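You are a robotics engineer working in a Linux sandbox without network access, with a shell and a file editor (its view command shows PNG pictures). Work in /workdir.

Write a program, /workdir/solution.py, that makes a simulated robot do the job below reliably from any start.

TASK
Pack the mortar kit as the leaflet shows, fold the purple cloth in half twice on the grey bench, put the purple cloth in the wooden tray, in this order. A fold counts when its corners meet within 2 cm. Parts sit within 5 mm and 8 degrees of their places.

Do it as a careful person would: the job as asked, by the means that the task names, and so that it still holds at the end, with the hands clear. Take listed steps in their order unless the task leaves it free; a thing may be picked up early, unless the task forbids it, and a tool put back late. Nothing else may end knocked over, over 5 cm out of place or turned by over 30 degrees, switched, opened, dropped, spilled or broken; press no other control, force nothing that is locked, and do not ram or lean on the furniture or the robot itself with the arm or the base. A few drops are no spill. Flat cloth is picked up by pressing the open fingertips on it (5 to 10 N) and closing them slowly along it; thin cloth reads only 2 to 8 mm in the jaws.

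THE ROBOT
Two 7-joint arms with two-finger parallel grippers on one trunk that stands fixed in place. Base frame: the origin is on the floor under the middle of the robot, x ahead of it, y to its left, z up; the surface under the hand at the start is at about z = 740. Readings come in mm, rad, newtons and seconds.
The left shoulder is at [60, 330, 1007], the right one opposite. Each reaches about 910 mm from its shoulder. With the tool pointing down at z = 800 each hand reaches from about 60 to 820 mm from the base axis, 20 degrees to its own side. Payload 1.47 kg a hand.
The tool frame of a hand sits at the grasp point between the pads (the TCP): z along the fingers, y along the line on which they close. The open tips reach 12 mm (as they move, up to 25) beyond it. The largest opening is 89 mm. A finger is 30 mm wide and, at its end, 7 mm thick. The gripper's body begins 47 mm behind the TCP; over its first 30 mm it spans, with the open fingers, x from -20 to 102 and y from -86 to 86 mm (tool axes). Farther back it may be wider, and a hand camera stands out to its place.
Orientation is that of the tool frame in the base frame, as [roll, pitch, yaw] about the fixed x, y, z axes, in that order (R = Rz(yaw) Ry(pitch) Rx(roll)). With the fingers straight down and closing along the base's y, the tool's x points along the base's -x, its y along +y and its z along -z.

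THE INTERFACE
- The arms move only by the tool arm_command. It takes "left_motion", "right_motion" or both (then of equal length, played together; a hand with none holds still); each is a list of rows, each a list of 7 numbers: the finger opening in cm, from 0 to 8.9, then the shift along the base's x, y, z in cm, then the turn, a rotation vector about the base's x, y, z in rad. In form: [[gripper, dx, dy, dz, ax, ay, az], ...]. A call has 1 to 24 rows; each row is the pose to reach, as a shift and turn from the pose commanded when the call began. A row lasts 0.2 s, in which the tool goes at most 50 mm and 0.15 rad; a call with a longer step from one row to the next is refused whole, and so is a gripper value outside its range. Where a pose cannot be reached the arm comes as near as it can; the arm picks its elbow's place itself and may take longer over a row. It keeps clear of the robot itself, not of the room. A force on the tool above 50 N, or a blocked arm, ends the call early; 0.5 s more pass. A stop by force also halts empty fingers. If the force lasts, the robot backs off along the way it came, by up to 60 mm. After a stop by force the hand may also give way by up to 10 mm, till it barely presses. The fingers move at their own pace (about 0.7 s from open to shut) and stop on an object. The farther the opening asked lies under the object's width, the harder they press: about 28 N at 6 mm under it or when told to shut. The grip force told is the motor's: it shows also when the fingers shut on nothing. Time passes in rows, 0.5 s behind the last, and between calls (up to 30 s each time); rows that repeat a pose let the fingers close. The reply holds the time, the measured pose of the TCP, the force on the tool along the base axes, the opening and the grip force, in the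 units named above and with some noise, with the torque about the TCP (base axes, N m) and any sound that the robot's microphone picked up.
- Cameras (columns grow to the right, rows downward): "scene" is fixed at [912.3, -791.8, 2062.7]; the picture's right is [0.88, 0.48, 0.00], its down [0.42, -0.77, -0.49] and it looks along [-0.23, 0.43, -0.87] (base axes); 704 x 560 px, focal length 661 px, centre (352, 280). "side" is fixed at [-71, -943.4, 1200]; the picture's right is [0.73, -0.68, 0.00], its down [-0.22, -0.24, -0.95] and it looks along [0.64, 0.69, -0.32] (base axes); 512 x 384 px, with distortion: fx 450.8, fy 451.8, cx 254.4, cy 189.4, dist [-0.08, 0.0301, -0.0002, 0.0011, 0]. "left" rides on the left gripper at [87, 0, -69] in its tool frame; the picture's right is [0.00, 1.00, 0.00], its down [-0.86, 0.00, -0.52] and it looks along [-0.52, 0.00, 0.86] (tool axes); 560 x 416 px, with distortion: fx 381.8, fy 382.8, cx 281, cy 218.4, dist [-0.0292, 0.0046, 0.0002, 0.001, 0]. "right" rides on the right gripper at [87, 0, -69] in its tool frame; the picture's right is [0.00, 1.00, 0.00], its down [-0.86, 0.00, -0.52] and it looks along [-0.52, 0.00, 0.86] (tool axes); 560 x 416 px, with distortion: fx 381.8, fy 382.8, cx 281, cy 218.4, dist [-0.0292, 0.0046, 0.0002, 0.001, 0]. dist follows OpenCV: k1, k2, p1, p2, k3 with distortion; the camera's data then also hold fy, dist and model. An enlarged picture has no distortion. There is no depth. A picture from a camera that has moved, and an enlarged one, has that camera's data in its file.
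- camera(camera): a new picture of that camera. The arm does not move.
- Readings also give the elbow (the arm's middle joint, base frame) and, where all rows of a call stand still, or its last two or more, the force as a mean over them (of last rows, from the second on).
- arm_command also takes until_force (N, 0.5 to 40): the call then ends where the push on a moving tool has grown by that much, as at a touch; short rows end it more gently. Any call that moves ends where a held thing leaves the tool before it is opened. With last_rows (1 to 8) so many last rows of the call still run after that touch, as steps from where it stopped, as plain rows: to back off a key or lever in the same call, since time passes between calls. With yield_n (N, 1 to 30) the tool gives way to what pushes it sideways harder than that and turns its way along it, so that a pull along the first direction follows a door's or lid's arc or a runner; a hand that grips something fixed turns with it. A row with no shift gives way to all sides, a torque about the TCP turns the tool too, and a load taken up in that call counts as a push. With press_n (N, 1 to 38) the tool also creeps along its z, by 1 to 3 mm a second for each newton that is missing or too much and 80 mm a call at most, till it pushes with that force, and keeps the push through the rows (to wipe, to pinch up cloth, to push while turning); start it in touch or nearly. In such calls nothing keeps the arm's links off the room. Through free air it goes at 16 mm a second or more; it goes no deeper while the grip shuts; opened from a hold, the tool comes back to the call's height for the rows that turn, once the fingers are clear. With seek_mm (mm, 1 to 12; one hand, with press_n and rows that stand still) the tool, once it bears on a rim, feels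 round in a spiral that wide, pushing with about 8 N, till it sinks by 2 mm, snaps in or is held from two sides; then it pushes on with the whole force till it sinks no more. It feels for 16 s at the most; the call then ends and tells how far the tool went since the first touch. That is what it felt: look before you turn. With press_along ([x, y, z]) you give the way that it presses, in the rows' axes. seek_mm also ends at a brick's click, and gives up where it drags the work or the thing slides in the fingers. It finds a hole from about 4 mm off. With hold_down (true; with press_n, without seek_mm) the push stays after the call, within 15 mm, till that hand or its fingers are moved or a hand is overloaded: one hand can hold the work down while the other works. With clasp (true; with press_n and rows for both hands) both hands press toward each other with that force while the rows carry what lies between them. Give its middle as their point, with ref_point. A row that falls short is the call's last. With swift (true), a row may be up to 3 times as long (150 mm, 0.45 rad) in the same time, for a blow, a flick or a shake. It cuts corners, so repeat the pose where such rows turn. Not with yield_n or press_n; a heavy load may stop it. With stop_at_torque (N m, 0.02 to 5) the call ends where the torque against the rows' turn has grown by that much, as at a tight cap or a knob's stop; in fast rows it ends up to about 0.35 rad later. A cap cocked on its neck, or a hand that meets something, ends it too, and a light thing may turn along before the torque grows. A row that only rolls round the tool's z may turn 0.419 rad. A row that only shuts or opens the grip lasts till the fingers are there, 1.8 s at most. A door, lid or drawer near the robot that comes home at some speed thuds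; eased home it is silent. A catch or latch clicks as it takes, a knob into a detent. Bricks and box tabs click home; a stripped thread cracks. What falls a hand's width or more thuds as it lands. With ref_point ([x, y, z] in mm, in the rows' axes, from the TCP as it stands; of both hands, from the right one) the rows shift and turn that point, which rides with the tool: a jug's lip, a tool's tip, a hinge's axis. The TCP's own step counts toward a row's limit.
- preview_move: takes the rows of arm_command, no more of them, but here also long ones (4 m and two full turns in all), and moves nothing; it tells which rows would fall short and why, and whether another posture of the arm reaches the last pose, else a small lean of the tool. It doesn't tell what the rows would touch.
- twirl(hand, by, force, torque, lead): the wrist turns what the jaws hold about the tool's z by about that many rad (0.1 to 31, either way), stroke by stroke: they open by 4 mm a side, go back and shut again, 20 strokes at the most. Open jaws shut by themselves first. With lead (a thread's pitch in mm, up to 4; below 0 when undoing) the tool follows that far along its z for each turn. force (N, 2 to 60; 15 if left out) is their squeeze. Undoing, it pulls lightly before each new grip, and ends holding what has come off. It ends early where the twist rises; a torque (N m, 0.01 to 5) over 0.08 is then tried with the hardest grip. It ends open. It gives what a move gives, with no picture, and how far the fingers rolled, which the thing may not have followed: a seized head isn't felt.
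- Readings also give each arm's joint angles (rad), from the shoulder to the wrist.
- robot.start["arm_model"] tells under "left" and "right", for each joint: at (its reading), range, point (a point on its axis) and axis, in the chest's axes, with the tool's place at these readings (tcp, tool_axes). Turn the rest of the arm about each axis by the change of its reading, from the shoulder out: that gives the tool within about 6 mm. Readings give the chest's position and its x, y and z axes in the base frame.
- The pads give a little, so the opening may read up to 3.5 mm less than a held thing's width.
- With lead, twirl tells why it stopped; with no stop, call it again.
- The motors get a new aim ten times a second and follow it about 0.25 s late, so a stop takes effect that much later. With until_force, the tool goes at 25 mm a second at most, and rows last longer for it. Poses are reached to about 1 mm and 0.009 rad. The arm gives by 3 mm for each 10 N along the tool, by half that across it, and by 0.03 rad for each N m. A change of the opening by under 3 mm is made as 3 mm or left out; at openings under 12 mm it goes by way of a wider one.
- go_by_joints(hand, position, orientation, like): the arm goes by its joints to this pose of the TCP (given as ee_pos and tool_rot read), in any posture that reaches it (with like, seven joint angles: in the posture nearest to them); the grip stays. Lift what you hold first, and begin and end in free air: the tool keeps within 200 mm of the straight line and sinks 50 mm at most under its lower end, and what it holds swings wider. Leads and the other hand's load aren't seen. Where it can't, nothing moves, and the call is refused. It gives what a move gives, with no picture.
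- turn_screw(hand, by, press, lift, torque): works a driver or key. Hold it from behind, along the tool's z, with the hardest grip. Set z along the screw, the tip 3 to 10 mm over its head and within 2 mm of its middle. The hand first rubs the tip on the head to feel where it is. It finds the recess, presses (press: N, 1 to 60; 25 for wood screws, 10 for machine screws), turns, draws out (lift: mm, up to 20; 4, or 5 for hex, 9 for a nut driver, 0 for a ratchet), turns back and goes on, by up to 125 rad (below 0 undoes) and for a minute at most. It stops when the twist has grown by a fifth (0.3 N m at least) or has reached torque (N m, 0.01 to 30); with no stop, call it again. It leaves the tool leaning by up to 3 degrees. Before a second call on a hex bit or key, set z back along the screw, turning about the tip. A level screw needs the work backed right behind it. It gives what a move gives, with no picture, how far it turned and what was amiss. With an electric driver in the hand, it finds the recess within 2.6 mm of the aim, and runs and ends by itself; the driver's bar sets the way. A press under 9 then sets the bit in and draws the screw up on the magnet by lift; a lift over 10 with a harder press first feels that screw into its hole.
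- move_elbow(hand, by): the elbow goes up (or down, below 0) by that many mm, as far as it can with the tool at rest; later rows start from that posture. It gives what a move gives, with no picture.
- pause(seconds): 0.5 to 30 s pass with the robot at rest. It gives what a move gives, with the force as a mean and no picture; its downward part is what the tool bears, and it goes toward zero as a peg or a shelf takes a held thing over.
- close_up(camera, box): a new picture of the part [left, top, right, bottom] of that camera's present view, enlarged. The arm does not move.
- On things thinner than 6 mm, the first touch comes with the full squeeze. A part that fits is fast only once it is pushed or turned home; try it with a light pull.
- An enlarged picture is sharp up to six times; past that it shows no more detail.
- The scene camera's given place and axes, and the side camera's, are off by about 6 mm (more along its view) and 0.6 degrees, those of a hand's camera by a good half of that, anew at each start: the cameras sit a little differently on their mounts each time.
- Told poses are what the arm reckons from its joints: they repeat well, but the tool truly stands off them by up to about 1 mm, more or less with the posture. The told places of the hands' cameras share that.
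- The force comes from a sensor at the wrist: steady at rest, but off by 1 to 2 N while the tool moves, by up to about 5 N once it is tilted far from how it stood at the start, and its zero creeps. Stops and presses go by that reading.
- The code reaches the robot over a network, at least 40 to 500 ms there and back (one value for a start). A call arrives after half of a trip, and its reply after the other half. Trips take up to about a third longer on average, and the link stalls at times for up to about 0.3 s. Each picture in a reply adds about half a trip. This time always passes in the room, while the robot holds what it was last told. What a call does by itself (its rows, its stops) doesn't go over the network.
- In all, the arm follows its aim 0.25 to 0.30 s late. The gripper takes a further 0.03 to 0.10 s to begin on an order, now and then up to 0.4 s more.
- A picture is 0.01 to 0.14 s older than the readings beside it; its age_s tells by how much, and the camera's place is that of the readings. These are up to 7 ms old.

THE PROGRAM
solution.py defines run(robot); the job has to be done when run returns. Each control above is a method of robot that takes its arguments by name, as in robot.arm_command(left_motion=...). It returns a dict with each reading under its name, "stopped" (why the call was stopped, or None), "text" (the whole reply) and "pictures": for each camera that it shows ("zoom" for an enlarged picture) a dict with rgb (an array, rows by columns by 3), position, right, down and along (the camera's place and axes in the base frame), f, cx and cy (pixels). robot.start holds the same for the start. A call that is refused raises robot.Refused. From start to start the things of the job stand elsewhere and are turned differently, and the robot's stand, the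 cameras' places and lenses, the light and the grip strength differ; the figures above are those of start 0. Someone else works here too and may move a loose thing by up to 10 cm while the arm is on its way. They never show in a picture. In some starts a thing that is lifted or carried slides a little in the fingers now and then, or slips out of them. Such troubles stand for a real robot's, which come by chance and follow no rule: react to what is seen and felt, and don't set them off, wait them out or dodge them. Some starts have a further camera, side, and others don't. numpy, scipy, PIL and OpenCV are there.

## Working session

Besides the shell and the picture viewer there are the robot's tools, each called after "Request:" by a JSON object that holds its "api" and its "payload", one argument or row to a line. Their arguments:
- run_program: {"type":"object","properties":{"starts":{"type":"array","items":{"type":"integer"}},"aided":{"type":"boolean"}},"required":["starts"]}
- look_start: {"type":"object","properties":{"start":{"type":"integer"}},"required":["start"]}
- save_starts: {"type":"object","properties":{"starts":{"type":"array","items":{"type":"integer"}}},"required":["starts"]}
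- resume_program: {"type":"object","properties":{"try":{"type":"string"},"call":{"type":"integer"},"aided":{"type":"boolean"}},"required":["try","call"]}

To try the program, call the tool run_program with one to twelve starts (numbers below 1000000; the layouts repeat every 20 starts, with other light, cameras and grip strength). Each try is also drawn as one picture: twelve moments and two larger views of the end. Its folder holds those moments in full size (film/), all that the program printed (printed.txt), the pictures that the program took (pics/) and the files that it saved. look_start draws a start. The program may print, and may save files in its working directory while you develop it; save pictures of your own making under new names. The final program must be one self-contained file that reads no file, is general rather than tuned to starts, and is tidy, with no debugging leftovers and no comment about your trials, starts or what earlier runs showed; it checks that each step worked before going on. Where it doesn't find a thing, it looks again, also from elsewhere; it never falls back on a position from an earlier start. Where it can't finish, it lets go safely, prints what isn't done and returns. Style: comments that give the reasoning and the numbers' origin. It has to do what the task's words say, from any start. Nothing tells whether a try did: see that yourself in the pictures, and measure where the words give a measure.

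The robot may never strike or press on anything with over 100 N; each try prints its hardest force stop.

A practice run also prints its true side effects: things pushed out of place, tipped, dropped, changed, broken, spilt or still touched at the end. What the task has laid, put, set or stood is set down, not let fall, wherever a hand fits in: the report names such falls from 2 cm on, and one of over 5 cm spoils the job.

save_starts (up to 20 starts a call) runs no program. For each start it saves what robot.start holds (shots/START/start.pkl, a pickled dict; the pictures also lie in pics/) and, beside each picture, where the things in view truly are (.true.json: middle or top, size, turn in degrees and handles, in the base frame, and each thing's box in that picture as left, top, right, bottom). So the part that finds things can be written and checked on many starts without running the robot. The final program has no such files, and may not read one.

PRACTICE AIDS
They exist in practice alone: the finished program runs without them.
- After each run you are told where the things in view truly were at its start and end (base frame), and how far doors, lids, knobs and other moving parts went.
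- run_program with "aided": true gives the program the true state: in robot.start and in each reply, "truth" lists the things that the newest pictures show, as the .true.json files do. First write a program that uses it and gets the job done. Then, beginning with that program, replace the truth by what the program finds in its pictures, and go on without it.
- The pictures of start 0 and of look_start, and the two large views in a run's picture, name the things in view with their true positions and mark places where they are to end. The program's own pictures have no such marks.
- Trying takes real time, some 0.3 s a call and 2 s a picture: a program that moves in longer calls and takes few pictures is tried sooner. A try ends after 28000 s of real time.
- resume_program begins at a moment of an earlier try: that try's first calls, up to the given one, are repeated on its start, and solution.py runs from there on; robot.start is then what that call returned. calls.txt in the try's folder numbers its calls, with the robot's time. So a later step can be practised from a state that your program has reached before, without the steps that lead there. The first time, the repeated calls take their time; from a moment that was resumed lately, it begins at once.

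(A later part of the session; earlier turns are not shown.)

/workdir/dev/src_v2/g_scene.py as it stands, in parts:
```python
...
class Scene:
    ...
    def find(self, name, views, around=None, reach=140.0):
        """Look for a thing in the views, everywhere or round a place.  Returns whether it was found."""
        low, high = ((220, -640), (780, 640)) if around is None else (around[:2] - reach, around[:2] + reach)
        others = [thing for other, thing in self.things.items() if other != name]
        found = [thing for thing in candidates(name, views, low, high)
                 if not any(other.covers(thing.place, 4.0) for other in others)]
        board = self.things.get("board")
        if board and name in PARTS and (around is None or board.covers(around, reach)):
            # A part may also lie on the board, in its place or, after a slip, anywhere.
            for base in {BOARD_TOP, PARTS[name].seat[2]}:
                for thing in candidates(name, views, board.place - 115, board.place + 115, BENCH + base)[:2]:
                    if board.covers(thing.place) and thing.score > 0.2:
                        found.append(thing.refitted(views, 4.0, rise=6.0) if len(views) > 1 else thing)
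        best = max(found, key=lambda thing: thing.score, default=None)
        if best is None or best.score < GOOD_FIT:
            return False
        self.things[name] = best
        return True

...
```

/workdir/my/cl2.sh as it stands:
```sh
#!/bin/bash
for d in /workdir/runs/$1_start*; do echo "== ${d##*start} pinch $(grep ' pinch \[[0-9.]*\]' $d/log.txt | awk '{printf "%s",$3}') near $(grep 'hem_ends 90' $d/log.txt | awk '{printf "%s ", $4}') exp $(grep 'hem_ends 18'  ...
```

```bash
cd /workdir && cat src/d_calib.py src/e_shapes.py; sed -i 's/((220, -640), (780, 640))/((180, -660), (790, 660))/' src/g_scene.py; grep -n "180, -660" src/g_scene.py; cp -r src dev/src_v3; cat src/*.py dev/hooks.py dev/chooks.py > solution.py
```

```text
# ---------------------------------------------------------------------------- calibration
# A hand camera sits some 3.5 mm and 0.35 degrees off its told place, more than the parts'
# clearance.  The bench's grain must look the same from every pose, which gives the error.

def bench_colour(views):
    """The commonest greyish colour in views of the bench, scaled to leave green as it is."""
    charts = [view.chart(Grid((300, -600), (750, 560), 5.0), BENCH) for view in views]
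    tints = np.column_stack(tint(np.concatenate([rgb[seen] for rgb, seen in charts])))
    counts, *edges = np.histogram2d(*tints.T, bins=40, range=[[-0.4, 0.4]] * 2)
    peak = np.unravel_index(blur(counts, 1).argmax(), counts.shape)
    near = np.linalg.norm(tints - [edges[0][peak[0]], edges[1][peak[1]]], axis=1) < 0.08
    red, blue = np.median(tints[near], axis=0)
    return np.exp([red, 0, blue])


def grain_matches(views, search):
    """Pixels that show the same spot of the bench: (view, pixel, view, pixel, weight) tuples."""
    grid, half = Grid((200, -700), (900, 700), 1.25), 14
    charts = []
    for view in views:
        rgb, seen = view.chart(grid, BENCH)
        # Only the bench is both grey and flat; parts, cloth and board stand above it.
        smooth = blur(rgb, 2) + 5
        grey = (smooth.max(2) < 1.25 * smooth.min(2)) & (smooth.min(2) > 25)
        light = np.log(rgb.mean(2) + 10)
        window = np.ones((2 * half + 1,) * 2, np.uint8)
        charts.append((blur(light, 1) - blur(light, 6),
                       cv2.erode((seen & grey).astype(np.uint8), window, borderValue=0) > 0))
    matches, wide = [], half + search
    for i, (first, good_first) in enumerate(charts):
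        for j, (second, good_second) in enumerate(charts[:i]):
            both = np.zeros(grid.shape, bool)
            both[wide:-wide:half, wide:-wide:half] = (good_first & good_second)[wide:-wide:half, wide:-wide:half]
            found = []
            for r, c in np.argwhere(both):
                fit = cv2.matchTemplate(second[r - wide:r + wide + 1, c - wide:c + wide + 1],
                                        first[r - half:r + half + 1, c - half:c + half + 1], cv2.TM_CCOEFF_NORMED)
                u, v = np.unravel_index(fit.argmax(), fit.shape)
                if fit[u, v] < 0.75 or not (0 < u < 2 * search and 0 < v < 2 * search):
                    continue
                # A parabola through the peak gives its place and how sharp it is each way.
                s = fit[u - 1:u + 2, v - 1:v + 2].astype(float)
                cross = (s[0, 2] + s[2, 0] - s[0, 0] - s[2, 2]) / 4
                curve = np.array([[2 * s[1, 1] - s[0, 1] - s[2, 1], cross], [cross, 2 * s[1, 1] - s[1, 0] - s[1, 2]]])
                if np.linalg.eigvalsh(curve)[0] > 0.004:
                    peak = np.linalg.solve(curve, [(s[2, 1] - s[0, 1]) / 2, (s[1, 2] - s[1, 0]) / 2])
                    found.append(((r, c), (r + u - search, c + v - search) + peak,
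                                  np.linalg.cholesky(curve / np.trace(curve))))
            if len(found) >= 5:
                here, there, weight = map(np.array, zip(*found))
                matches.append((views[i], views[i].project(grid.place(here, BENCH)),
                                views[j], views[j].project(grid.place(there, BENCH)), weight))
    return matches


def calibrate(camera, views):
    """Learn a camera's colour cast and mounting error from views at different turns of the wrist."""
    spread = np.array([3.5] * 3 + [0.006] * 3)

    def misfit(mount):
        for view in views:
            view.remount(mount * spread)
        gaps = [np.einsum("ni,nij->nj", (a.lift(p, BENCH) - b.lift(q, BENCH))[:, :2], weight)
                for a, p, b, q, weight in matches]
        return np.r_[np.concatenate(gaps).ravel(), 0.15 * mount]

    camera.white = camera.white * bench_colour(views)
    for search, scale in ((10, 1.5), (3, 0.3)):
        for view in views:
            view.correct(camera)
        matches = grain_matches(views, search)
        if sum(len(match[1]) for match in matches) >= 40:
            camera.mount = spread * optimize.least_squares(
                misfit, camera.mount / spread, loss="cauchy", f_scale=scale).x
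    for view in views:
        view.correct(camera)


# ---------------------------------------------------------------------------- shapes
# Things are located by laying their known outlines over a picture's edges.  The sizes were
# measured in calibrated pictures.  A shape's origin is the middle of its underside.

def ring(radius, z, at=(0.0, 0.0)):
    turns = np.linspace(0, 2 * np.pi, 49)
    return np.c_[at[0] + radius * np.cos(turns), at[1] + radius * np.sin(turns), np.full(49, z)]


def drum(radius, low, high):
    return np.r_[ring(radius, low), ring(radius, high)]


def contour(profile, z, at=(0.0, 0.0)):
    """The closed outline of something symmetric about its length, from (x, half width) pairs."""
    side = np.array(profile, float)
    loop = np.r_[side, side[::-1] * [1, -1], side[:1]] + at
    return np.c_[loop, np.full(len(loop), z)]


def block(profile, low, high):
    return np.r_[contour(profile, low), contour(profile, high)]


def octagonal(profile):
    """A stretch of the pestle, from (x, half width across the flats) pairs."""
    turns = np.radians(22.5 + 45 * np.arange(8))
    return np.array([(x, 1.082 * r * np.cos(t), 11 + 1.082 * r * np.sin(t)) for x, r in profile for t in turns])


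def dotted(line, spacing):
    """Evenly spaced points on a line, and its direction at each."""
    way = np.r_[0, np.cumsum(np.linalg.norm(np.diff(line, axis=0), axis=1) + 1e-6)]
    stops = np.arange(spacing / 2, way[-1], spacing)
    leg = np.searchsorted(way, stops) - 1
    along = (line[leg + 1] - line[leg]) / (way[leg + 1] - way[leg])[:, None]
    return line[leg] + along * (stops - way[leg])[:, None], along


class Shape:
    """A rigid thing's looks.

    plan: level outlines, the outermost first, by which it is spotted from afar.
    solids: convex pieces, which show their common silhouette.
    lines: edges that show from anywhere above.
    colour(redness, blueness): whether a pixel may belong to it.
    period: the turn after which it looks the same; 0 for a round thing.
    end_colours: the colours that the two ends of a long thing must have, the lower x first.
    """

    def __init__(self, plan, solids, lines, colour, period, end_colours=()):
        self.plan, self.solids, self.lines, self.colour, self.period = plan, solids, lines, colour, period
        self.height = np.concatenate(solids + lines)[:, 2].max()
        self.radius = np.linalg.norm(plan[0][:, :2], axis=1).max()
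        cells = Grid(plan[0].min(0), plan[0].max(0), 4.0).points(plan[0][0, 2]).reshape(-1, 3)
        border = plan[0][:, :2].astype(np.float32)
        self.inside = cells[[cv2.pointPolygonTest(border, (x, y), True) > 2 for x, y, _ in cells]]
        self.patches = [(self.inside, colour)] + [(self.inside[side * self.inside[:, 0] > 34], end_colour)
                                                  for side, end_colour in zip((-1, 1), end_colours) if end_colour]

    def outline(self, view, place, turn, spacing=2.0):
        """Points on the visible edges, and the edges' directions, in the shape's own axes."""
        strokes, hulls = [dotted(line, spacing) for line in self.lines], []
        for solid in self.solids:
            pixels = view.project(place + turn.apply(solid)).astype(np.float32)
            order = cv2.convexHull(pixels, returnPoints=False)[:, 0]
            hulls.append((pixels[order], solid[np.r_[order, order[0]]]))
        for own, (_, border) in enumerate(hulls):
            points, along = dotted(border, spacing)
            keep = np.ones(len(points), bool)
            for other, _ in hulls[:own] + hulls[own + 1:]:
                keep &= np.array([cv2.pointPolygonTest(other, (u, v), True)
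                                  for u, v in view.project(place + turn.apply(points))]) < -0.5
            strokes.append((points[keep], along[keep]))
        return tuple(np.concatenate(column) for column in zip(*strokes))

    def colour_share(self, views, place, turn):
        """How much of the worst patch has the right colour, as far as the views show it."""
        shares = []
        for points, colour in self.patches:
            marks = []
            for view in views:
                pixels = view.project(place + turn.apply(points)).astype(np.float32)[None]
                shown = cv2.remap(view.free, pixels, None, cv2.INTER_NEAREST, borderValue=0) > 0
                marks += list(colour(*tint(cv2.remap(view.rgb, pixels, None, cv2.INTER_LINEAR)[shown])))
            if len(marks) >= 5:
                shares.append(np.mean(marks))
        return float(min(shares, default=0.0))


def spot(shape, views, grid, base, count=3):
    """The likeliest places and turns of a shape that stands at height base, by template matching."""
    maps, cover = np.zeros(grid.shape + (3,), np.float32), np.zeros(grid.shape + (1,), np.float32)
    for view in views:
        rgb, seen = view.chart(grid, base + shape.plan[0][0, 2])
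        seen = ndimage.binary_erosion(seen, iterations=2)[..., None]
        xx, xy, yy = np.moveaxis(edge_tensor(rgb, 1), -1, 0)
        size = np.hypot(xx - yy, 2 * xy) + 1e-9
        worth = saturate(np.sqrt(size)) / size
        # An edge's normal is held as the cosine and sine of twice its angle, so its sign is of no account.
        maps += seen * np.dstack([(xx - yy) * worth, 2 * xy * worth, shape.colour(*tint(rgb))])
        cover += seen
    maps = cv2.split(maps / np.maximum(cover, 1))
    half = int(shape.radius / grid.step) + 2
    points, along = (np.concatenate(column) for column in zip(*[dotted(line, 1.0) for line in shape.plan]))

    def correlate(image, where, weights):
        kernel = np.zeros((2 * half + 1,) * 2, np.float32)
        np.add.at(kernel, tuple(np.round(where[:, :2].T / grid.step).astype(int) + half), weights / len(where))
        return cv2.filter2D(image, -1, kernel, borderType=cv2.BORDER_CONSTANT)

    best, best_yaw = np.zeros(grid.shape), np.zeros(grid.shape)
    # From one turn to the next the shape's far end moves by three cells.
    for yaw in np.arange(0, max(shape.period, 1), np.degrees(3 * grid.step / shape.radius)):
        where, angle = spin(yaw).apply(points), 2 * (np.arctan2(along[:, 1], along[:, 0]) + np.radians(yaw))
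        edges = correlate(maps[0], where, -np.cos(angle)) + correlate(maps[1], where, -np.sin(angle))
        score = edges * correlate(maps[2], spin(yaw).apply(shape.inside), 1.0)
        best_yaw[score > best] = yaw
        best = np.maximum(best, score)
    peaks = np.argwhere((best == ndimage.maximum_filter(best, 9)) & (best > 0.05))
    peaks = sorted(map(tuple, peaks), key=lambda cell: -best[cell])[:count]
    return [(grid.place(cell, base), best_yaw[cell]) for cell in peaks]


def edge_support(view, points, directions, sigma):
    """How clearly (0 to 1) an edge runs through each point; NaN where the view cannot tell."""
    pixels = view.project(points)
    along = view.project(points + 0.5 * directions) - pixels
    along /= np.linalg.norm(along, axis=-1, keepdims=True) + 1e-9
    tensor = cv2.remap(view.edges(sigma), pixels.reshape(-1, points.shape[-2], 2).astype(np.float32), None,
                       cv2.INTER_LINEAR, borderValue=(np.nan,) * 3).reshape(pixels.shape[:-1] + (3,))
    yy, xy, xx = np.moveaxis(tensor, -1, 0)
    u, v = along[..., 0], along[..., 1]
    across = np.sqrt(np.maximum(xx * v * v - 2 * xy * u * v + yy * u * u, 0))
    lengthwise = np.sqrt(np.maximum(xx * u * u + 2 * xy * u * v + yy * v * v, 0))
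    return saturate(np.maximum(across - lengthwise, 0))


def fit(shape, views, posed, ranges, least=0.25):
    """Search the pose that puts a shape's outline on the edges in the views.

    posed(q) gives the shape's place and turn for the unknowns q, which are searched from
    -range to +range; a unit of each should move the outline by about 1 mm.
    Returns the unknowns and the outline's mean support, 0 if less than the `least` share of it shows.
    """
    ranges = np.array(ranges, float)

    def outlines(q, spacing):
        found = [(view, *shape.outline(view, *posed(q), spacing)) for view in views]
        return [entry for entry in found if len(entry[1])]

    def support(trials, edges, width):
        poses = [posed(q) for q in trials]
        places = np.array([place for place, _ in poses])[:, None]
        turns = np.array([turn.as_matrix().T for _, turn in poses])
        marks = [np.full((len(trials), 1), np.nan)]
        for view, points, directions in edges:
            scale = view.focal[0] / np.linalg.norm(places[0] - view.place)
            sigma = max(1, int(round(width * scale)))
            marks.append(edge_support(view, places + points @ turns, directions @ turns, sigma))
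        return np.concatenate(marks, axis=1)

    def score(trials, edges, width):
        # What cannot be seen counts as middling; of equal poses the one nearest the guess wins.
        return np.nan_to_num(support(trials, edges, width), nan=0.25).mean(1) - 1e-4 * np.abs(trials).sum(1)

    # A grid of at most about 1500 poses on blurred edges, then a climb on sharper and sharper ones.
    step = max(1.5, (np.prod(2 * ranges + 1) / 1500) ** (1 / len(ranges)))
    axes = [np.linspace(-r, r, 2 * int(np.ceil(r / step)) + 1) for r in ranges]
    trials = np.stack(np.meshgrid(*axes), -1).reshape(-1, len(ranges))
    q = trials[score(trials, outlines(0 * ranges, 4.0), step / 2).argmax()]
    moves = np.stack(np.meshgrid(*[[0, -1, 1]] * len(ranges)), -1).reshape(-1, len(ranges)) * (ranges > 0)
    while step > 0.15:
        step /= 2
        edges = outlines(q, 2.0)
        for _ in range(4):
            best = score(q + moves * step, edges, step / 2).argmax()
            q = q + moves[best] * step
            if best == 0:
                break
    marks = support([q], edges, 0)[0]
    seen = np.isfinite(marks)
    return q, float(marks[seen].mean()) if seen.sum() > min(80, least * len(marks) / len(views)) else 0.0


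79:        low, high = ((180, -660), (790, 660)) if around is None else (around[:2] - reach, around[:2] + reach)
```

Request:
{"api": "run_program", "payload": {
  "starts": [140,141,142,143,144,145,146,147,148,149,150,151],
  "aided": true
}}

```text
start 140: the program ran to its end; ended at 486 s after 225 calls; force stops 0; side effects: none; picture: runs/081_start140/film.png
truly, at the start (base frame, mm): brass mortar middle [434.0, 241.0, 762.0], turned 142.0 degrees; cup sieve middle [331.0, 285.0, 754.0], turned 136.0 degrees; knobbed cover middle [491.0, 108.0, 754.0], turned -13.0 degrees; brass pestle middle [478.0, 424.0, 751.0], turned -36.0 degrees; small brush middle [374.0, 84.0, 747.0], turned -93.0 degrees; powder scoop middle [374.0, -205.0, 748.0], turned -124.0 degrees; purple cloth middle [616.0, -169.0, 741.0], its own corners [[457.0, -345.0, 741.0], [739.0, -363.0, 741.0], [767.0, 0.0, 741.0], [484.0, 17.0, 741.0]], 100% lying open; grey bench top [670.0, -150.0, 740.0], turned -90.0 degrees; wipe tray top [593.0, -495.0, 745.0], turned -97.0 degrees; kit board middle [637.0, 178.0, 754.0], turned -90.0 degrees
truly, at the end (base frame, mm): brass mortar middle [687.0, 244.0, 774.0], turned 142.0 degrees; cup sieve middle [687.0, 245.0, 797.0], turned 136.0 degrees; knobbed cover middle [688.0, 245.0, 818.0], turned -13.0 degrees; brass pestle middle [690.0, 139.0, 770.0], turned -90.0 degrees; small brush middle [628.0, 170.0, 770.0], turned -90.0 degrees; powder scoop middle [575.0, 159.0, 771.0], turned -90.0 degrees; purple cloth middle [581.0, -500.0, 750.0], its own corners [[651.0, -418.0, 759.0], [646.0, -416.0, 752.0], [649.0, -410.0, 748.0], [649.0, -421.0, 746.0]], 27% lying open; grey bench top [670.0, -150.0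, 740.0], turned -90.0 degrees; wipe tray top [593.0, -495.0, 745.0], turned -97.0 degrees; wooden tray middle [593.0, -495.0, 755.0], turned -97.0 degrees
The job is done.

start 141: the program ran to its end; ended at 496 s after 235 calls; force stops 0; side effects: none; picture: runs/081_start141/film.png
truly, at the start (base frame, mm): brass mortar middle [526.0, 527.0, 762.0], turned -14.0 degrees; cup sieve middle [450.0, 276.0, 754.0], turned 8.0 degrees; knobbed cover middle [378.0, 105.0, 754.0], turned 73.0 degrees; brass pestle middle [371.0, 435.0, 751.0], turned -60.0 degrees; small brush middle [315.0, 214.0, 747.0], turned 116.0 degrees; powder scoop middle [346.0, -63.0, 748.0], turned -166.0 degrees; purple cloth middle [565.0, -69.0, 741.0], its own corners [[406.0, -246.0, 741.0], [689.0, -263.0, 741.0], [717.0, 99.0, 741.0], [434.0, 117.0, 741.0]], 100% lying open; grey bench top [620.0, -50.0, 740.0], turned -90.0 degrees; wipe tray top [612.0, -450.0, 745.0], turned -116.0 degrees; kit board middle [587.0, 278.0, 754.0], turned -90.0 degrees
truly, at the end (base frame, mm): brass mortar middle [636.0, 345.0, 774.0], turned -14.0 degrees; cup sieve middle [637.0, 344.0, 797.0], turned -67.0 degrees; knobbed cover middle [637.0, 345.0, 818.0], turned 73.0 degrees; brass pestle middle [640.0, 239.0, 770.0], turned -90.0 degrees; small brush middle [577.0, 268.0, 770.0], turned -89.0 degrees; powder scoop middle [525.0, 258.0, 771.0], turned -90.0 degrees; purple cloth middle [613.0, -448.0, 750.0], its own corners [[713.0, -404.0, 758.0], [707.0, -395.0, 753.0], [712.0, -397.0, 748.0], [708.0, -404.0, 746.0]], 28% lying open; grey bench top [620.0, -50.0, 740.0], turned -90.0 degrees; wipe tray top [612.0, -450.0, 745.0], turned -116.0 degrees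; wooden tray middle [612.0, -450.0, 755.0], turned -116.0 degrees; kit board middle [587.0, 278.0, 754.0], turned -90.0 degrees
The job is done.

start 142: the program ran to its end; ended at 484 s after 229 calls; force stops 0; side effects: none; picture: runs/081_start142/film.png
truly, at the start (base frame, mm): brass mortar middle [296.0, 172.0, 762.0], turned 19.0 degrees; cup sieve middle [429.0, 230.0, 754.0], turned 85.0 degrees; knobbed cover middle [347.0, -221.0, 754.0], turned 115.0 degrees; brass pestle middle [515.0, 376.0, 751.0], turned -141.0 degrees; small brush middle [414.0, 101.0, 747.0], turned 119.0 degrees; powder scoop middle [347.0, -5.0, 748.0], turned -15.0 degrees; purple cloth middle [588.0, -151.0, 741.0], its own corners [[432.0, -329.0, 741.0], [714.0, -343.0, 741.0], [738.0, 19.0, 741.0], [455.0, 33.0, 741.0]], 100% lying open; grey bench top [620.0, -150.0, 740.0], turned -90.0 degrees; wipe tray top [535.0, -525.0, 745.0], turned -110.0 degrees; wooden tray middle [535.0, -525.0, 755.0], turned -110.0 degrees; kit board middle [587.0, 178.0, 754.0], turned -90.0 degrees
truly, at the end (base frame, mm): brass mortar middle [637.0, 245.0, 774.0], turned 19.0 degrees; cup sieve middle [638.0, 245.0, 797.0], turned 85.0 degrees; knobbed cover middle [638.0, 245.0, 818.0], turned 115.0 degrees; brass pestle middle [639.0, 140.0, 770.0], turned 90.0 degrees; small brush middle [578.0, 169.0, 770.0], turned -90.0 degrees; powder scoop middle [525.0, 160.0, 771.0], turned -90.0 degrees; purple cloth middle [538.0, -524.0, 750.0], its own corners [[633.0, -468.0, 755.0], [630.0, -466.0, 752.0], [631.0, -464.0, 748.0], [628.0, -469.0, 746.0]], 27% lying open; grey bench top [620.0, -150.0, 740.0], turned -90.0 degrees; wipe tray top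 [535.0, -525.0, 745.0], turned -110.0 degrees; wooden tray middle [535.0, -525.0, 755.0], turned -110.0 degrees; kit board middle [587.0, 178.0, 754.0], turned -90.0 degrees
The job is done.

start 143: the program ran to its end; ended at 571 s after 249 calls; force stops 0; side effects: none; picture: runs/081_start143/film.png
truly, at the start (base frame, mm): brass mortar middle [375.0, 322.0, 762.0], turned 92.0 degrees; cup sieve middle [344.0, 179.0, 754.0], turned 82.0 degrees; knobbed cover middle [440.0, 198.0, 754.0], turned 95.0 degrees; brass pestle middle [414.0, 492.0, 751.0], turned 23.0 degrees; small brush middle [299.0, 288.0, 747.0], turned -96.0 degrees; powder scoop middle [352.0, -54.0, 748.0], turned 166.0 degrees; purple cloth middle [565.0, -69.0, 741.0], its own corners [[407.0, -245.0, 741.0], [689.0, -263.0, 741.0], [717.0, 100.0, 741.0], [434.0, 117.0, 741.0]], 100% lying open; grey bench top [620.0, -50.0, 740.0], turned -90.0 degrees; wipe tray top [592.0, -435.0, 745.0], turned -105.0 degrees; kit board middle [587.0, 278.0, 754.0], turned -90.0 degrees; wooden tray middle [592.0, -435.0, 755.0], turned -105.0 degrees
truly, at the end (base frame, mm): brass mortar middle [636.0, 344.0, 774.0], turned 92.0 degrees; cup sieve middle [636.0, 343.0, 797.0], turned 86.0 degrees; knobbed cover middle [636.0, 343.0, 818.0], turned 95.0 degrees; brass pestle middle [639.0, 239.0, 770.0], turned -90.0 degrees; small brush middle [578.0, 270.0, 770.0], turned -90.0 degrees; powder scoop middle [525.0, 260.0, 771.0], turned -90.0 degrees; purple cloth middle [584.0, -432.0, 750.0], its own corners [[667.0, -363.0, 757.0], [662.0, -360.0, 752.0], [663.0, -353.0, 748.0], [661.0, -356.0, 746.0]], 27% lying open; grey bench top [620.0, -50.0, 740.0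], turned -90.0 degrees; wipe tray top [592.0, -435.0, 745.0], turned -105.0 degrees; wooden tray middle [592.0, -435.0, 755.0], turned -105.0 degrees; kit board middle [587.0, 278.0, 754.0], turned -90.0 degrees
The job is done.

start 144: the program ran to its end; ended at 551 s after 241 calls; force stops 0; side effects: none; picture: runs/081_start144/film.png
truly, at the start (base frame, mm): brass mortar middle [533.0, 458.0, 762.0], turned 109.0 degrees; cup sieve middle [337.0, 235.0, 754.0], turned -91.0 degrees; knobbed cover middle [378.0, 126.0, 754.0], turned -105.0 degrees; brass pestle middle [368.0, 399.0, 751.0], turned 16.0 degrees; small brush middle [279.0, 122.0, 747.0], turned 77.0 degrees; powder scoop middle [337.0, -7.0, 748.0], turned 92.0 degrees; purple cloth middle [531.0, -132.0, 741.0], its own corners [[360.0, -297.0, 741.0], [640.0, -334.0, 741.0], [694.0, 25.0, 741.0], [413.0, 62.0, 741.0]], 100% lying open; grey bench top [570.0, -100.0, 740.0], turned -90.0 degrees; wipe tray top [475.0, -450.0, 745.0], turned -80.0 degrees; kit board middle [537.0, 228.0, 754.0], turned -90.0 degrees; kit leaflet middle [798.0, 248.0, 873.0], turned -86.0 degrees
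truly, at the end (base frame, mm): brass mortar middle [587.0, 294.0, 774.0], turned 109.0 degrees; cup sieve middle [587.0, 294.0, 797.0], turned -90.0 degrees; knobbed cover middle [586.0, 294.0, 818.0], turned -105.0 degrees; brass pestle middle [590.0, 188.0, 770.0], turned -90.0 degrees; small brush middle [528.0, 218.0, 770.0], turned -90.0 degrees; powder scoop middle [475.0, 210.0, 771.0], turned -90.0 degrees; purple cloth middle [475.0, -448.0, 750.0], its own corners [[528.0, -352.0, 756.0], [525.0, -353.0, 754.0], [529.0, -350.0, 748.0], [528.0, -355.0, 746.0]], 27% lying open; grey bench top [570.0, -100.0, 740.0], turned -90.0 degrees; wipe tray top [475.0, -450.0, 745.0], turned -80.0 degrees; wooden tray middle [475.0, -450.0, 755.0], turned -80.0 degrees; kit board middle [537.0, 227.0, 754.0], turned -90.0 degrees
The job is done.

start 145: the program ran to its end; ended at 503 s after 239 calls; force stops 0; side effects: none; picture: runs/081_start145/film.png
truly, at the start (base frame, mm): brass mortar middle [502.0, 554.0, 762.0], turned 138.0 degrees; cup sieve middle [370.0, 390.0, 754.0], turned 82.0 degrees; knobbed cover middle [381.0, 518.0, 754.0], turned -54.0 degrees; brass pestle middle [275.0, 330.0, 751.0], turned -92.0 degrees; small brush middle [412.0, 248.0, 747.0], turned -106.0 degrees; powder scoop middle [337.0, 135.0, 748.0], turned 90.0 degrees; purple cloth middle [591.0, 18.0, 741.0], its own corners [[435.0, -160.0, 741.0], [718.0, -174.0, 741.0], [741.0, 189.0, 741.0], [458.0, 202.0, 741.0]], 100% lying open; grey bench top [620.0, 0.0, 740.0], turned -90.0 degrees; wipe tray top [550.0, -375.0, 745.0], turned -71.0 degrees; kit board middle [587.0, 328.0, 754.0], turned -90.0 degrees; kit leaflet middle [804.0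, 410.0, 873.0], turned -85.0 degrees; wooden tray middle [550.0, -375.0, 755.0], turned -71.0 degrees
truly, at the end (base frame, mm): brass mortar middle [636.0, 394.0, 774.0], turned 138.0 degrees; cup sieve middle [636.0, 395.0, 797.0], turned 82.0 degrees; knobbed cover middle [637.0, 394.0, 818.0], turned -54.0 degrees; brass pestle middle [640.0, 288.0, 770.0], turned 90.0 degrees; small brush middle [578.0, 319.0, 770.0], turned -90.0 degrees; powder scoop middle [525.0, 309.0, 771.0], turned -90.0 degrees; purple cloth middle [545.0, -373.0, 750.0], its own corners [[580.0, -274.0, 757.0], [575.0, -271.0, 751.0], [578.0, -263.0, 748.0], [578.0, -267.0, 746.0]], 28% lying open; grey bench top [620.0, 0.0, 740.0], turned -90.0 degrees; wipe tray top [550.0, -375.0, 745.0], turned -71.0 degrees; wooden tray middle [550.0, -375.0, 755.0], turned -71.0 degrees; kit board middle [587.0, 328.0, 754.0], turned -90.0 degrees; kit leaflet middle [804.0, 410.0, 873.0], turned -85.0 degrees
The job is done.

start 146: the program ran to its end; ended at 481 s after 229 calls; force stops 0; side effects: none; picture: runs/081_start146/film.png
truly, at the start (base frame, mm): brass mortar middle [443.0, 528.0, 762.0], turned 106.0 degrees; cup sieve middle [362.0, 335.0, 754.0], turned 52.0 degrees; knobbed cover middle [364.0, 215.0, 754.0], turned 81.0 degrees; brass pestle middle [261.0, 411.0, 751.0], turned 87.0 degrees; small brush middle [271.0, 239.0, 747.0], turned -108.0 degrees; powder scoop middle [305.0, 0.0, 748.0], turned 89.0 degrees; purple cloth middle [527.0, -30.0, 741.0], its own corners [[366.0, -204.0, 741.0], [648.0, -226.0, 741.0], [682.0, 136.0, 741.0], [399.0, 158.0, 741.0]], 100% lying open; grey bench top [570.0, 0.0, 740.0], turned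 -90.0 degrees; wipe tray top [541.0, -392.0, 745.0], turned -88.0 degrees; kit board middle [537.0, 328.0, 754.0], turned -90.0 degrees; kit leaflet middle [786.0, 255.0, 873.0], turned -93.0 degrees; wooden tray middle [541.0, -392.0, 755.0], turned -88.0 degrees
truly, at the end (base frame, mm): brass mortar middle [587.0, 394.0, 774.0], turned 106.0 degrees; cup sieve middle [587.0, 394.0, 797.0], turned 53.0 degrees; knobbed cover middle [587.0, 395.0, 818.0], turned 81.0 degrees; brass pestle middle [590.0, 289.0, 770.0], turned -90.0 degrees; small brush middle [528.0, 320.0, 770.0], turned -91.0 degrees; powder scoop middle [474.0, 309.0, 771.0], turned -90.0 degrees; purple cloth middle [550.0, -389.0, 750.0], its own corners [[616.0, -302.0, 757.0], [614.0, -303.0, 750.0], [620.0, -302.0, 748.0], [618.0, -309.0, 746.0]], 27% lying open; grey bench top [570.0, 0.0, 740.0], turned -90.0 degrees; wipe tray top [541.0, -392.0, 745.0], turned -88.0 degrees; wooden tray middle [541.0, -392.0, 755.0], turned -88.0 degrees; kit board middle [537.0, 328.0, 754.0], turned -90.0 degrees
The job is done.

start 147: the program ran to its end; ended at 486 s after 230 calls; force stops 0; side effects: none; picture: runs/081_start147/film.png
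truly, at the start (base frame, mm): brass mortar middle [309.0, 228.0, 762.0], turned 92.0 degrees; cup sieve middle [442.0, 260.0, 754.0], turned 84.0 degrees; knobbed cover middle [431.0, 102.0, 754.0], turned -87.0 degrees; brass pestle middle [436.0, 386.0, 751.0], turned 132.0 degrees; small brush middle [330.0, 129.0, 747.0], turned 37.0 degrees; powder scoop middle [330.0, -78.0, 748.0], turned 135.0 degrees; purple cloth middle [565.0, -119.0, 741.0], its own corners [[407.0, -295.0, 741.0], [689.0, -313.0, 741.0], [717.0, 50.0, 741.0], [434.0, 67.0, 741.0]], 100% lying open; grey bench top [620.0, -100.0, 740.0], turned -90.0 degrees; wipe tray top [501.0, -491.0, 745.0], turned -64.0 degrees; wooden tray middle [501.0, -491.0, 755.0], turned -64.0 degrees; kit board middle [587.0, 228.0, 754.0], turned -90.0 degrees
truly, at the end (base frame, mm): brass mortar middle [637.0, 294.0, 774.0], turned 92.0 degrees; cup sieve middle [637.0, 294.0, 797.0], turned 24.0 degrees; knobbed cover middle [637.0, 295.0, 818.0], turned -87.0 degrees; brass pestle middle [640.0, 190.0, 770.0], turned 90.0 degrees; small brush middle [577.0, 220.0, 770.0], turned -90.0 degrees; powder scoop middle [525.0, 210.0, 771.0], turned -90.0 degrees; purple cloth middle [505.0, -487.0, 750.0], its own corners [[530.0, -380.0, 756.0], [528.0, -381.0, 752.0], [530.0, -378.0, 748.0], [532.0, -385.0, 746.0]], 27% lying open; grey bench top [620.0, -100.0, 740.0], turned -90.0 degrees; wipe tray top [501.0, -491.0, 745.0], turned -64.0 degrees; wooden tray middle [501.0, -491.0, 755.0], turned -64.0 degrees; kit board middle [587.0, 228.0, 754.0], turned -90.0 degrees
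The job is done.

start 148: the program ran to its end; ended at 468 s after 227 calls; force stops 0; side effects: none; picture: runs/081_start148/film.png
truly, at the start (base frame, mm): brass mortar middle [469.0, 489.0, 762.0], turned 50.0 degrees; cup sieve middle [410.0, 322.0, 754.0], turned 80.0 degrees; knobbed cover middle [425.0, 239.0, 754.0], turned 88.0 degrees; brass pestle middle [389.0, 463.0, 751.0], turned -92.0 degrees; small brush middle [337.0, 242.0, 747.0], turned 85.0 degrees; powder scoop middle [335.0, 117.0, 748.0], turned -145.0 degrees; purple cloth middle [578.0, -1.0, 741.0], its own corners [[412.0, -170.0, 741.0], [693.0, -200.0, 741.0], [738.0, 160.0, 741.0], [456.0, 191.0, 741.0]], 100% lying open; grey bench top [620.0, 0.0, 740.0], turned -90.0 degrees; wipe tray top [612.0, -380.0, 745.0], turned -97.0 degrees; kit board middle [587.0, 328.0, 754.0], turned -90.0 degrees; kit leaflet middle [844.0, 398.0, 873.0], turned -91.0 degrees
truly, at the end (base frame, mm): brass mortar middle [637.0, 394.0, 774.0], turned 51.0 degrees; cup sieve middle [637.0, 394.0, 797.0], turned 80.0 degrees; knobbed cover middle [637.0, 394.0, 818.0], turned 88.0 degrees; brass pestle middle [640.0, 288.0, 770.0], turned 90.0 degrees; small brush middle [579.0, 320.0, 770.0], turned -91.0 degrees; powder scoop middle [525.0, 309.0, 771.0], turned -90.0 degrees; purple cloth middle [615.0, -378.0, 750.0], its own corners [[696.0, -304.0, 759.0], [691.0, -302.0, 751.0], [695.0, -301.0, 748.0], [694.0, -307.0, 746.0]], 27% lying open; grey bench top [620.0, 0.0, 740.0], turned -90.0 degrees; wipe tray top [612.0, -380.0, 745.0], turned -97.0 degrees; wooden tray middle [612.0, -380.0, 755.0], turned -97.0 degrees; kit board middle [587.0, 328.0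, 754.0], turned -90.0 degrees
The job is done.

start 149: the program ran to its end; ended at 584 s after 290 calls; force stops 0; side effects: none; picture: runs/081_start149/film.png
truly, at the start (base frame, mm): brass mortar middle [372.0, 303.0, 762.0], turned 136.0 degrees; cup sieve middle [449.0, 218.0, 754.0], turned 92.0 degrees; knobbed cover middle [430.0, 101.0, 754.0], turned 107.0 degrees; brass pestle middle [331.0, 64.0, 751.0], turned -134.0 degrees; small brush middle [325.0, 182.0, 747.0], turned -137.0 degrees; powder scoop middle [343.0, -82.0, 748.0], turned -172.0 degrees; purple cloth middle [566.0, -169.0, 741.0], its own corners [[407.0, -345.0, 741.0], [689.0, -363.0, 741.0], [717.0, 0.0, 741.0], [434.0, 17.0, 741.0]], 100% lying open; grey bench top [620.0, -150.0, 740.0], turned -90.0 degrees; wipe tray top [432.0, -495.0, 745.0], turned -95.0 degrees; kit board middle [587.0, 178.0, 754.0], turned -90.0 degrees; wooden tray middle [432.0, -495.0, 755.0], turned -95.0 degrees; kit leaflet middle [829.0, 237.0, 873.0], turned -88.0 degrees
truly, at the end (base frame, mm): brass mortar middle [652.0, 243.0, 774.0], turned 135.0 degrees; cup sieve middle [652.0, 243.0, 797.0], turned 16.0 degrees; knobbed cover middle [651.0, 244.0, 818.0], turned 106.0 degrees; brass pestle middle [651.0, 140.0, 770.0], turned -91.0 degrees; small brush middle [592.0, 172.0, 770.0], turned -92.0 degrees; powder scoop middle [538.0, 161.0, 771.0], turned -91.0 degrees; purple cloth middle [426.0, -487.0, 750.0], its own corners [[497.0, -404.0, 757.0], [491.0, -404.0, 750.0], [497.0, -399.0, 748.0], [495.0, -403.0, 746.0]], 27% lying open; grey bench top [620.0, -150.0, 740.0], turned -90.0 degrees; wipe tray top [432.0, -495.0, 745.0], turned -95.0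 degrees; wooden tray middle [432.0, -495.0, 755.0], turned -95.0 degrees; kit board middle [601.0, 178.0, 754.0], turned -91.0 degrees
The job is done.

start 150: the program ran to its end; ended at 593 s after 247 calls; force stops 0; side effects: none; picture: runs/081_start150/film.png
truly, at the start (base frame, mm): brass mortar middle [491.0, 503.0, 762.0], turned 29.0 degrees; cup sieve middle [357.0, 312.0, 754.0], turned -93.0 degrees; knobbed cover middle [399.0, 228.0, 754.0], turned 104.0 degrees; brass pestle middle [344.0, 501.0, 751.0], turned -179.0 degrees; small brush middle [277.0, 216.0, 747.0], turned -86.0 degrees; powder scoop middle [311.0, 83.0, 748.0], turned 82.0 degrees; purple cloth middle [524.0, -45.0, 741.0], its own corners [[366.0, -222.0, 741.0], [649.0, -238.0, 741.0], [675.0, 124.0, 741.0], [393.0, 140.0, 741.0]], 100% lying open; grey bench top [570.0, -50.0, 740.0], turned -90.0 degrees; wipe tray top [448.0, -407.0, 745.0], turned -102.0 degrees; kit board middle [537.0, 278.0, 754.0], turned -90.0 degrees; wooden tray middle [448.0, -407.0, 755.0], turned -102.0 degrees
truly, at the end (base frame, mm): brass mortar middle [587.0, 345.0, 774.0], turned 29.0 degrees; cup sieve middle [587.0, 344.0, 797.0], turned -93.0 degrees; knobbed cover middle [587.0, 344.0, 818.0], turned 102.0 degrees; brass pestle middle [590.0, 239.0, 770.0], turned 90.0 degrees; small brush middle [528.0, 269.0, 770.0], turned -90.0 degrees; powder scoop middle [475.0, 260.0, 771.0], turned -90.0 degrees; purple cloth middle [453.0, -406.0, 750.0], its own corners [[536.0, -336.0, 758.0], [536.0, -338.0, 750.0], [542.0, -338.0, 748.0], [539.0, -343.0, 746.0]], 27% lying open; grey bench top [570.0, -50.0, 740.0], turned -90.0 degrees; wipe tray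 top [448.0, -407.0, 745.0], turned -102.0 degrees; wooden tray middle [448.0, -407.0, 755.0], turned -102.0 degrees; kit board middle [537.0, 278.0, 754.0], turned -90.0 degrees
The job is done.

start 151: the program ran to its end; ended at 465 s after 224 calls; force stops 0; side effects: none; picture: runs/081_start151/film.png
truly, at the start (base frame, mm): brass mortar middle [505.0, 438.0, 762.0], turned -14.0 degrees; cup sieve middle [451.0, 249.0, 754.0], turned 93.0 degrees; knobbed cover middle [494.0, 169.0, 754.0], turned 78.0 degrees; brass pestle middle [390.0, 366.0, 751.0], turned 113.0 degrees; small brush middle [383.0, 151.0, 747.0], turned -135.0 degrees; powder scoop middle [375.0, -72.0, 748.0], turned -90.0 degrees; purple cloth middle [626.0, -127.0, 741.0], its own corners [[454.0, -291.0, 741.0], [735.0, -329.0, 741.0], [789.0, 30.0, 741.0], [508.0, 68.0, 741.0]], 100% lying open; grey bench top [670.0, -100.0, 740.0], turned -90.0 degrees; wipe tray top [521.0, -460.0, 745.0], turned -89.0 degrees; kit board middle [637.0, 228.0, 754.0], turned -90.0 degrees
truly, at the end (base frame, mm): brass mortar middle [686.0, 294.0, 774.0], turned -14.0 degrees; cup sieve middle [688.0, 295.0, 797.0], turned 93.0 degrees; knobbed cover middle [687.0, 294.0, 818.0], turned 78.0 degrees; brass pestle middle [689.0, 190.0, 770.0], turned 90.0 degrees; small brush middle [628.0, 219.0, 770.0], turned -90.0 degrees; powder scoop middle [576.0, 209.0, 771.0], turned -90.0 degrees; purple cloth middle [517.0, -465.0, 751.0], its own corners [[584.0, -379.0, 759.0], [582.0, -381.0, 749.0], [584.0, -378.0, 748.0], [583.0, -386.0, 746.0]], 26% lying open; grey bench top [670.0, -100.0, 740.0], turned -90.0 degrees; wipe tray top [521.0, -460.0,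 745.0], turned -89.0 degrees; wooden tray middle [521.0, -460.0, 755.0], turned -89.0 degrees; kit board middle [637.0, 227.0, 754.0], turned -90.0 degrees
The job is done.
```

```bash
cd /workdir; my/cl2.sh 081; grep -hE 'STOP|NONE|NOT FOUND|seated False' runs/081_*/log.txt | cut -c1-100; sed -n '/measure_board/,/check_all/p' runs/081_start149/log.txt | cut -c1-170
```

```text
== 140 pinch [7.2] near 9.5  exp -0.5 -0.5 8.0 8.0  nip 7.2  tray 0.54 0.6 0.49 
   S16 [[-3 9 13] [-1 6 3] [3 5 2]]   S14 [[2 3 13] [-3 5 6] [-1 11 2]]
== 141 pinch [6.3] near 9.0  exp -2.0 -2.0 5.0 5.0  nip 11.1  tray 0.58 0.63 0.55 
   S16 [[-2 10 12] [-1 9 3] [3 5 2]]   S13 [[4 2 12] [-5 8 7] [0 8 2]]
== 142 pinch [8.2] near 7.0  exp -0.5 -0.5 3.5 3.5  nip 11.9  tray 0.55 0.62 0.51 
   S15 [[-1 11 10] [2 7 4] [3 5 2]]   S10 [[4 3 9] [1 4 6] [1 6 2]]
== 143 pinch [6.4] near 11.0 11.0 9.0  exp 1.0 -1.0 -1.0 11.0 11.0  nip 8.4  tray 0.56 0.62 0.5 
   S12 [[-2 6 10] [-2 8 6] [2 5 2]]   S14 [[-1 8 11] [-1 8 5] [2 5 2]]
== 144 pinch [7.3] near 11.5 11.5 10.0  exp -0.5 -0.5 -0.5 3.0 3.0  nip 11.2  tray 0.58 0.6 0.47 
   S14 [[-2 8 11] [-2 5 4] [3 4 2]]   S10 [[0 3 10] [-3 2 8] [2 5 2]]
== 145 pinch [6.6] near 15.0 15.0 8.5  exp 2.0 -1.0 -1.0 12.0 12.0  nip 3.1  tray 0.61 0.62 0.49 
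   S12 [[-2 3 11] [-2 4 5] [3 5 2]]   S13 [[-1 6 11] [-1 4 3] [3 5 2]]   S14 [[0 -7 11] [-4 -3 5] [1 4 2]]
== 146 pinch [8.0] near 8.0  exp -1.0 -1.0 0.0 0.0  nip 11.2  tray 0.59 0.62 0.48 
   S17 [[-4 13 11] [-2 8 3] [3 5 2]]   S13 [[-2 7 11] [-4 6 4] [2 7 2]]
== 147 pinch [6.5] near 7.0  exp -1.0 -1.0 2.0 2.0  nip 11.2  tray 0.58 0.61 0.5 
   S16 [[0 11 11] [0 8 4] [3 5 2]]   S11 [[0 5 10] [-2 5 6] [1 7 2]]
== 148 pinch [6.3] near 8.5  exp -1.0 -1.0 2.5 2.5  nip 11.2  tray 0.58 0.63 0.49 
   S16 [[-2 10 12] [-1 7 3] [3 5 2]]   S13 [[1 3 13] [-4 4 5] [0 6 2]]
== 149 pinch [6.4] near 10.0  exp -1.0 -1.0 14.0 6.0 6.0  nip 7.1  tray 0.59 0.62 0.5 
   S16 [[-5 7 13] [-3 8 5] [3 5 2]]   S18 [[4 -10 13] [-4 -2 5] [3 4 2]]   S11 [[2 -1 11] [-4 -1 4] [2 4 2]]
== 150 pinch [6.9] near 12.0 12.0 7.0  exp -0.5 -0.5 -0.5 0.0 0.0  nip 9.9  tray 0.57 0.61 0.49 
   S14 [[-4 6 12] [-3 7 5] [3 5 2]]   S15 [[-3 8 12] [-3 6 4] [3 4 2]]   S14 [[-5 6 12] [-4 4 4] [1 6 2]]
== 151 pinch [6.4] near 9.0  exp -1.0 -1.0 0.0 0.0  nip 7.2  tray 0.57 0.59 0.49 
   S16 [[-5 8 13] [-1 5 3] [4 5 2]]   S15 [[1 7 13] [-1 5 3] [1 8 2]]
146 find sieve NOT FOUND
STOP 201.9 stopped in row 8 (left hand): the held thing left the tool; the commanded pose is now the
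467 seated False [-1.1, -1.3, -3.2]
STOP 336.8 stopped in row 5 (left hand): the held thing left the tool; the commanded pose is now the
85 measure_board board err [-0.7, 0.3, 0.0] 0.07 z 740.0 tilt 0 score 1.0 [-0.6, 0.7, 8.7]
93 find mortar err [-0.7, 0.6, 0.0] 0 z 740.0 tilt 0 score 0.61
93 seated
   touch [371.2, 304.0, 763.9] False
100 pick mortar True -90.0 55.9
104 in_hand slide [0.0, 0.0, 0.0] mortar err [0.2, 1.2, 0.6] 0 z 787.0 tilt 0 score 1.0
104 move_board board err [-0.4, 0.1, 0.0] 0.11 z 740.0 tilt 0 score 0.64
   touch [636.7, 244.4, 776.2] True
120 find mortar err [-1.1, 0.3, 0.5] 0 z 752.0 tilt 0 score 0.65
120 seated True [-0.2, -0.6, 0.5]
124 find sieve err [-0.1, 0.4, 0.0] 0 z 740.0 tilt 0 score 0.63
124 seated
   touch [448.7, 218.1, 753.3] False
130 pick sieve True -15.0 55.7
135 in_hand slide [0.0, 0.0, 0.0] sieve err [0.2, 1.0, 0.4] 0 z 810.0 tilt 0 score 1.0
135 move_board board err [-0.3, 0.1, 0.0] 0.07 z 740.0 tilt 0 score 0.64
   touch [636.5, 244.4, 796.2] True
150 find sieve err [-1.0, 0.1, 0.3] 0 z 783.0 tilt 0 score 0.61
150 seated True [-0.1, -0.6, 0.3]
154 find cover err [-0.7, 0.3, 0.0] 0 z 740.0 tilt 0 score 0.57
154 seated
   touch [429.0, 101.6, 755.3] False
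160 pick cover True -90.0 17.9
164 in_hand slide [0.0, -0.0, 0.0] cover err [0.5, 0.0, -0.2] 0 z 827.0 tilt 0 score 1.0
164 move_board board err [-0.5, 0.1, 0.0] 0.19 z 740.0 tilt 0 score 0.64
   touch [636.1, 245.3, 819.6] True
178 find cover err [-0.8, 0.5, -0.1] 0 z 804.0 tilt 0 score 0.56
178 seated True [-0.7, 0.7, -0.1]
182 find pestle err [-0.4, 0.3, 0.0] -0.11 z 740.0 tilt 0 score 0.69
182 seated
   touch [330.5, 63.8, 746.3] False
188 pick pestle True -134.11 14.7
192 in_hand slide [0.0, 0.0, 0.0] pestle err [-0.3, -0.3, 0.0] 0.19 z 785.0 tilt 0 score 1.0
192 move_board board err [-0.3, 0.1, 0.0] -0.04 z 740.0 tilt 0 score 0.54
   touch [639.1, 140.6, 768.4] True
207 find pestle err [-0.2, -0.0, 1.1] 0.26 z 759.0 tilt 0 score 0.7
207 seated True [-0.4, 0.5, 1.1]
214 find brush err [-0.8, -0.1, 0.0] 0.37 z 740.0 tilt 0 score 0.53
214 seated
   touch [306.3, 164.8, 746.1] False
219 pick brush True 43.37 18.9
223 in_hand slide [0.4, -0.0, -3.6] brush err [0.2, 0.5, 6.4] -1.04 z 768.0 tilt 5 score 1.0
   touch [305.4, 163.5, 747.5] True
264 find board err [-1.4, -0.1, 0.0] -0.39 z 740.0 tilt 0 score 0.51
264 move_board board err [-1.4, -0.1, 0.0] -0.39 z 740.0 tilt 0 score 0.51
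283 move_board board err [-0.5, 0.1, 0.0] -0.39 z 740.0 tilt 0 score 1.0
283 measure_board board err [-0.5, 0.1, 0.0] -0.39 z 740.0 tilt 0 score 1.0 [-0.5, 1.1, 8.9]
286 find brush err [-1.3, -0.0, 0.0] -0.34 z 740.0 tilt 0 score 0.53
286 seated
   touch [305.5, 164.3, 746.1] False
294 pick brush False 43.66 30.8
296 find brush err [-1.3, -0.4, 0.0] 0.18 z 740.0 tilt 0 score 0.49
299 find brush err [-1.8, -0.4, 0.0] 0.08 z 740.0 tilt 0 score 0.55
299 seated
   touch [341.5, 129.4, 746.3] False
305 pick brush True 24.08 19.1
309 in_hand slide [-0.0, -0.0, -0.0] brush err [0.2, -1.7, 0.4] 0.61 z 777.0 tilt 0 score 1.0
309 move_board board err [-0.1, -0.0, 0.0] -0.47 z 740.0 tilt 0 score 0.62
   touch [590.9, 144.8, 769.0] True
324 find brush err [-1.1, -0.2, 0.5] 0.26 z 763.0 tilt 0 score 0.61
324 seated True [-0.5, 1.9, 0.5]
329 find scoop err [-0.6, 0.5, 0.0] 0.15 z 740.0 tilt 0 score 0.54
329 seated
   touch [357.0, -79.6, 745.7] False
335 pick scoop True 8.15 29.9
STOP 336.8 stopped in row 5 (left hand): the held thing left the tool; the commanded pose is now the measured o ('left', [377.0, -11.0, 761.0], [539.0, 176.0, 787.0, 89.0
346 find scoop err [-1.0, 0.3, 0.0] 0.36 z 740.0 tilt 0 score 0.51
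350 find scoop err [-0.9, 0.2, 0.0] 0.36 z 740.0 tilt 0 score 0.54
350 seated
   touch [370.4, -40.0, 745.9] False
356 pick scoop True 21.36 29.9
361 in_hand slide [0.0, 0.0, 0.0] scoop err [-0.1, 0.1, 0.3] -0.47 z 780.0 tilt 0 score 1.0
361 move_board board err [-0.2, -0.0, 0.0] -0.32 z 740.0 tilt 0 score 0.64
   touch [538.3, 175.7, 769.2] True
375 find scoop err [-1.1, 1.0, 0.3] -0.44 z 763.0 tilt 0 score 0.58
375 seated True [-1.2, 0.3, 0.3]
391 move_board board err [-0.4, 0.1, 0.0] -0.34 z 740.0 tilt 0 score 1.0
391 measure_board board err [-0.4, 0.1, 0.0] -0.34 z 740.0 tilt 0 score 1.0 [-0.7, 0.8, 8.7]
391 seated True [-1.5, 0.7, -0.3]
391 seated True [-1.3, 1.3, 0.1]
391 seated True [-0.1, 2.3, 0.7]
391 seated True [-0.8, 0.3, 0.1]
396 check_all
576 measure_board board err [-0.3, 0.4, 0.0] -0.37 z 740.0 tilt 0 score 1.0 [-0.2, 0.9, 8.8]
576 seated True [-1.4, 0.6, 0.1]
576 seated True [-1.0, 1.2, 0.0]
576 seated True [-0.1, 2.2, 0.7]
576 seated True [-0.9, 0.6, -0.2]
582 check_all
```

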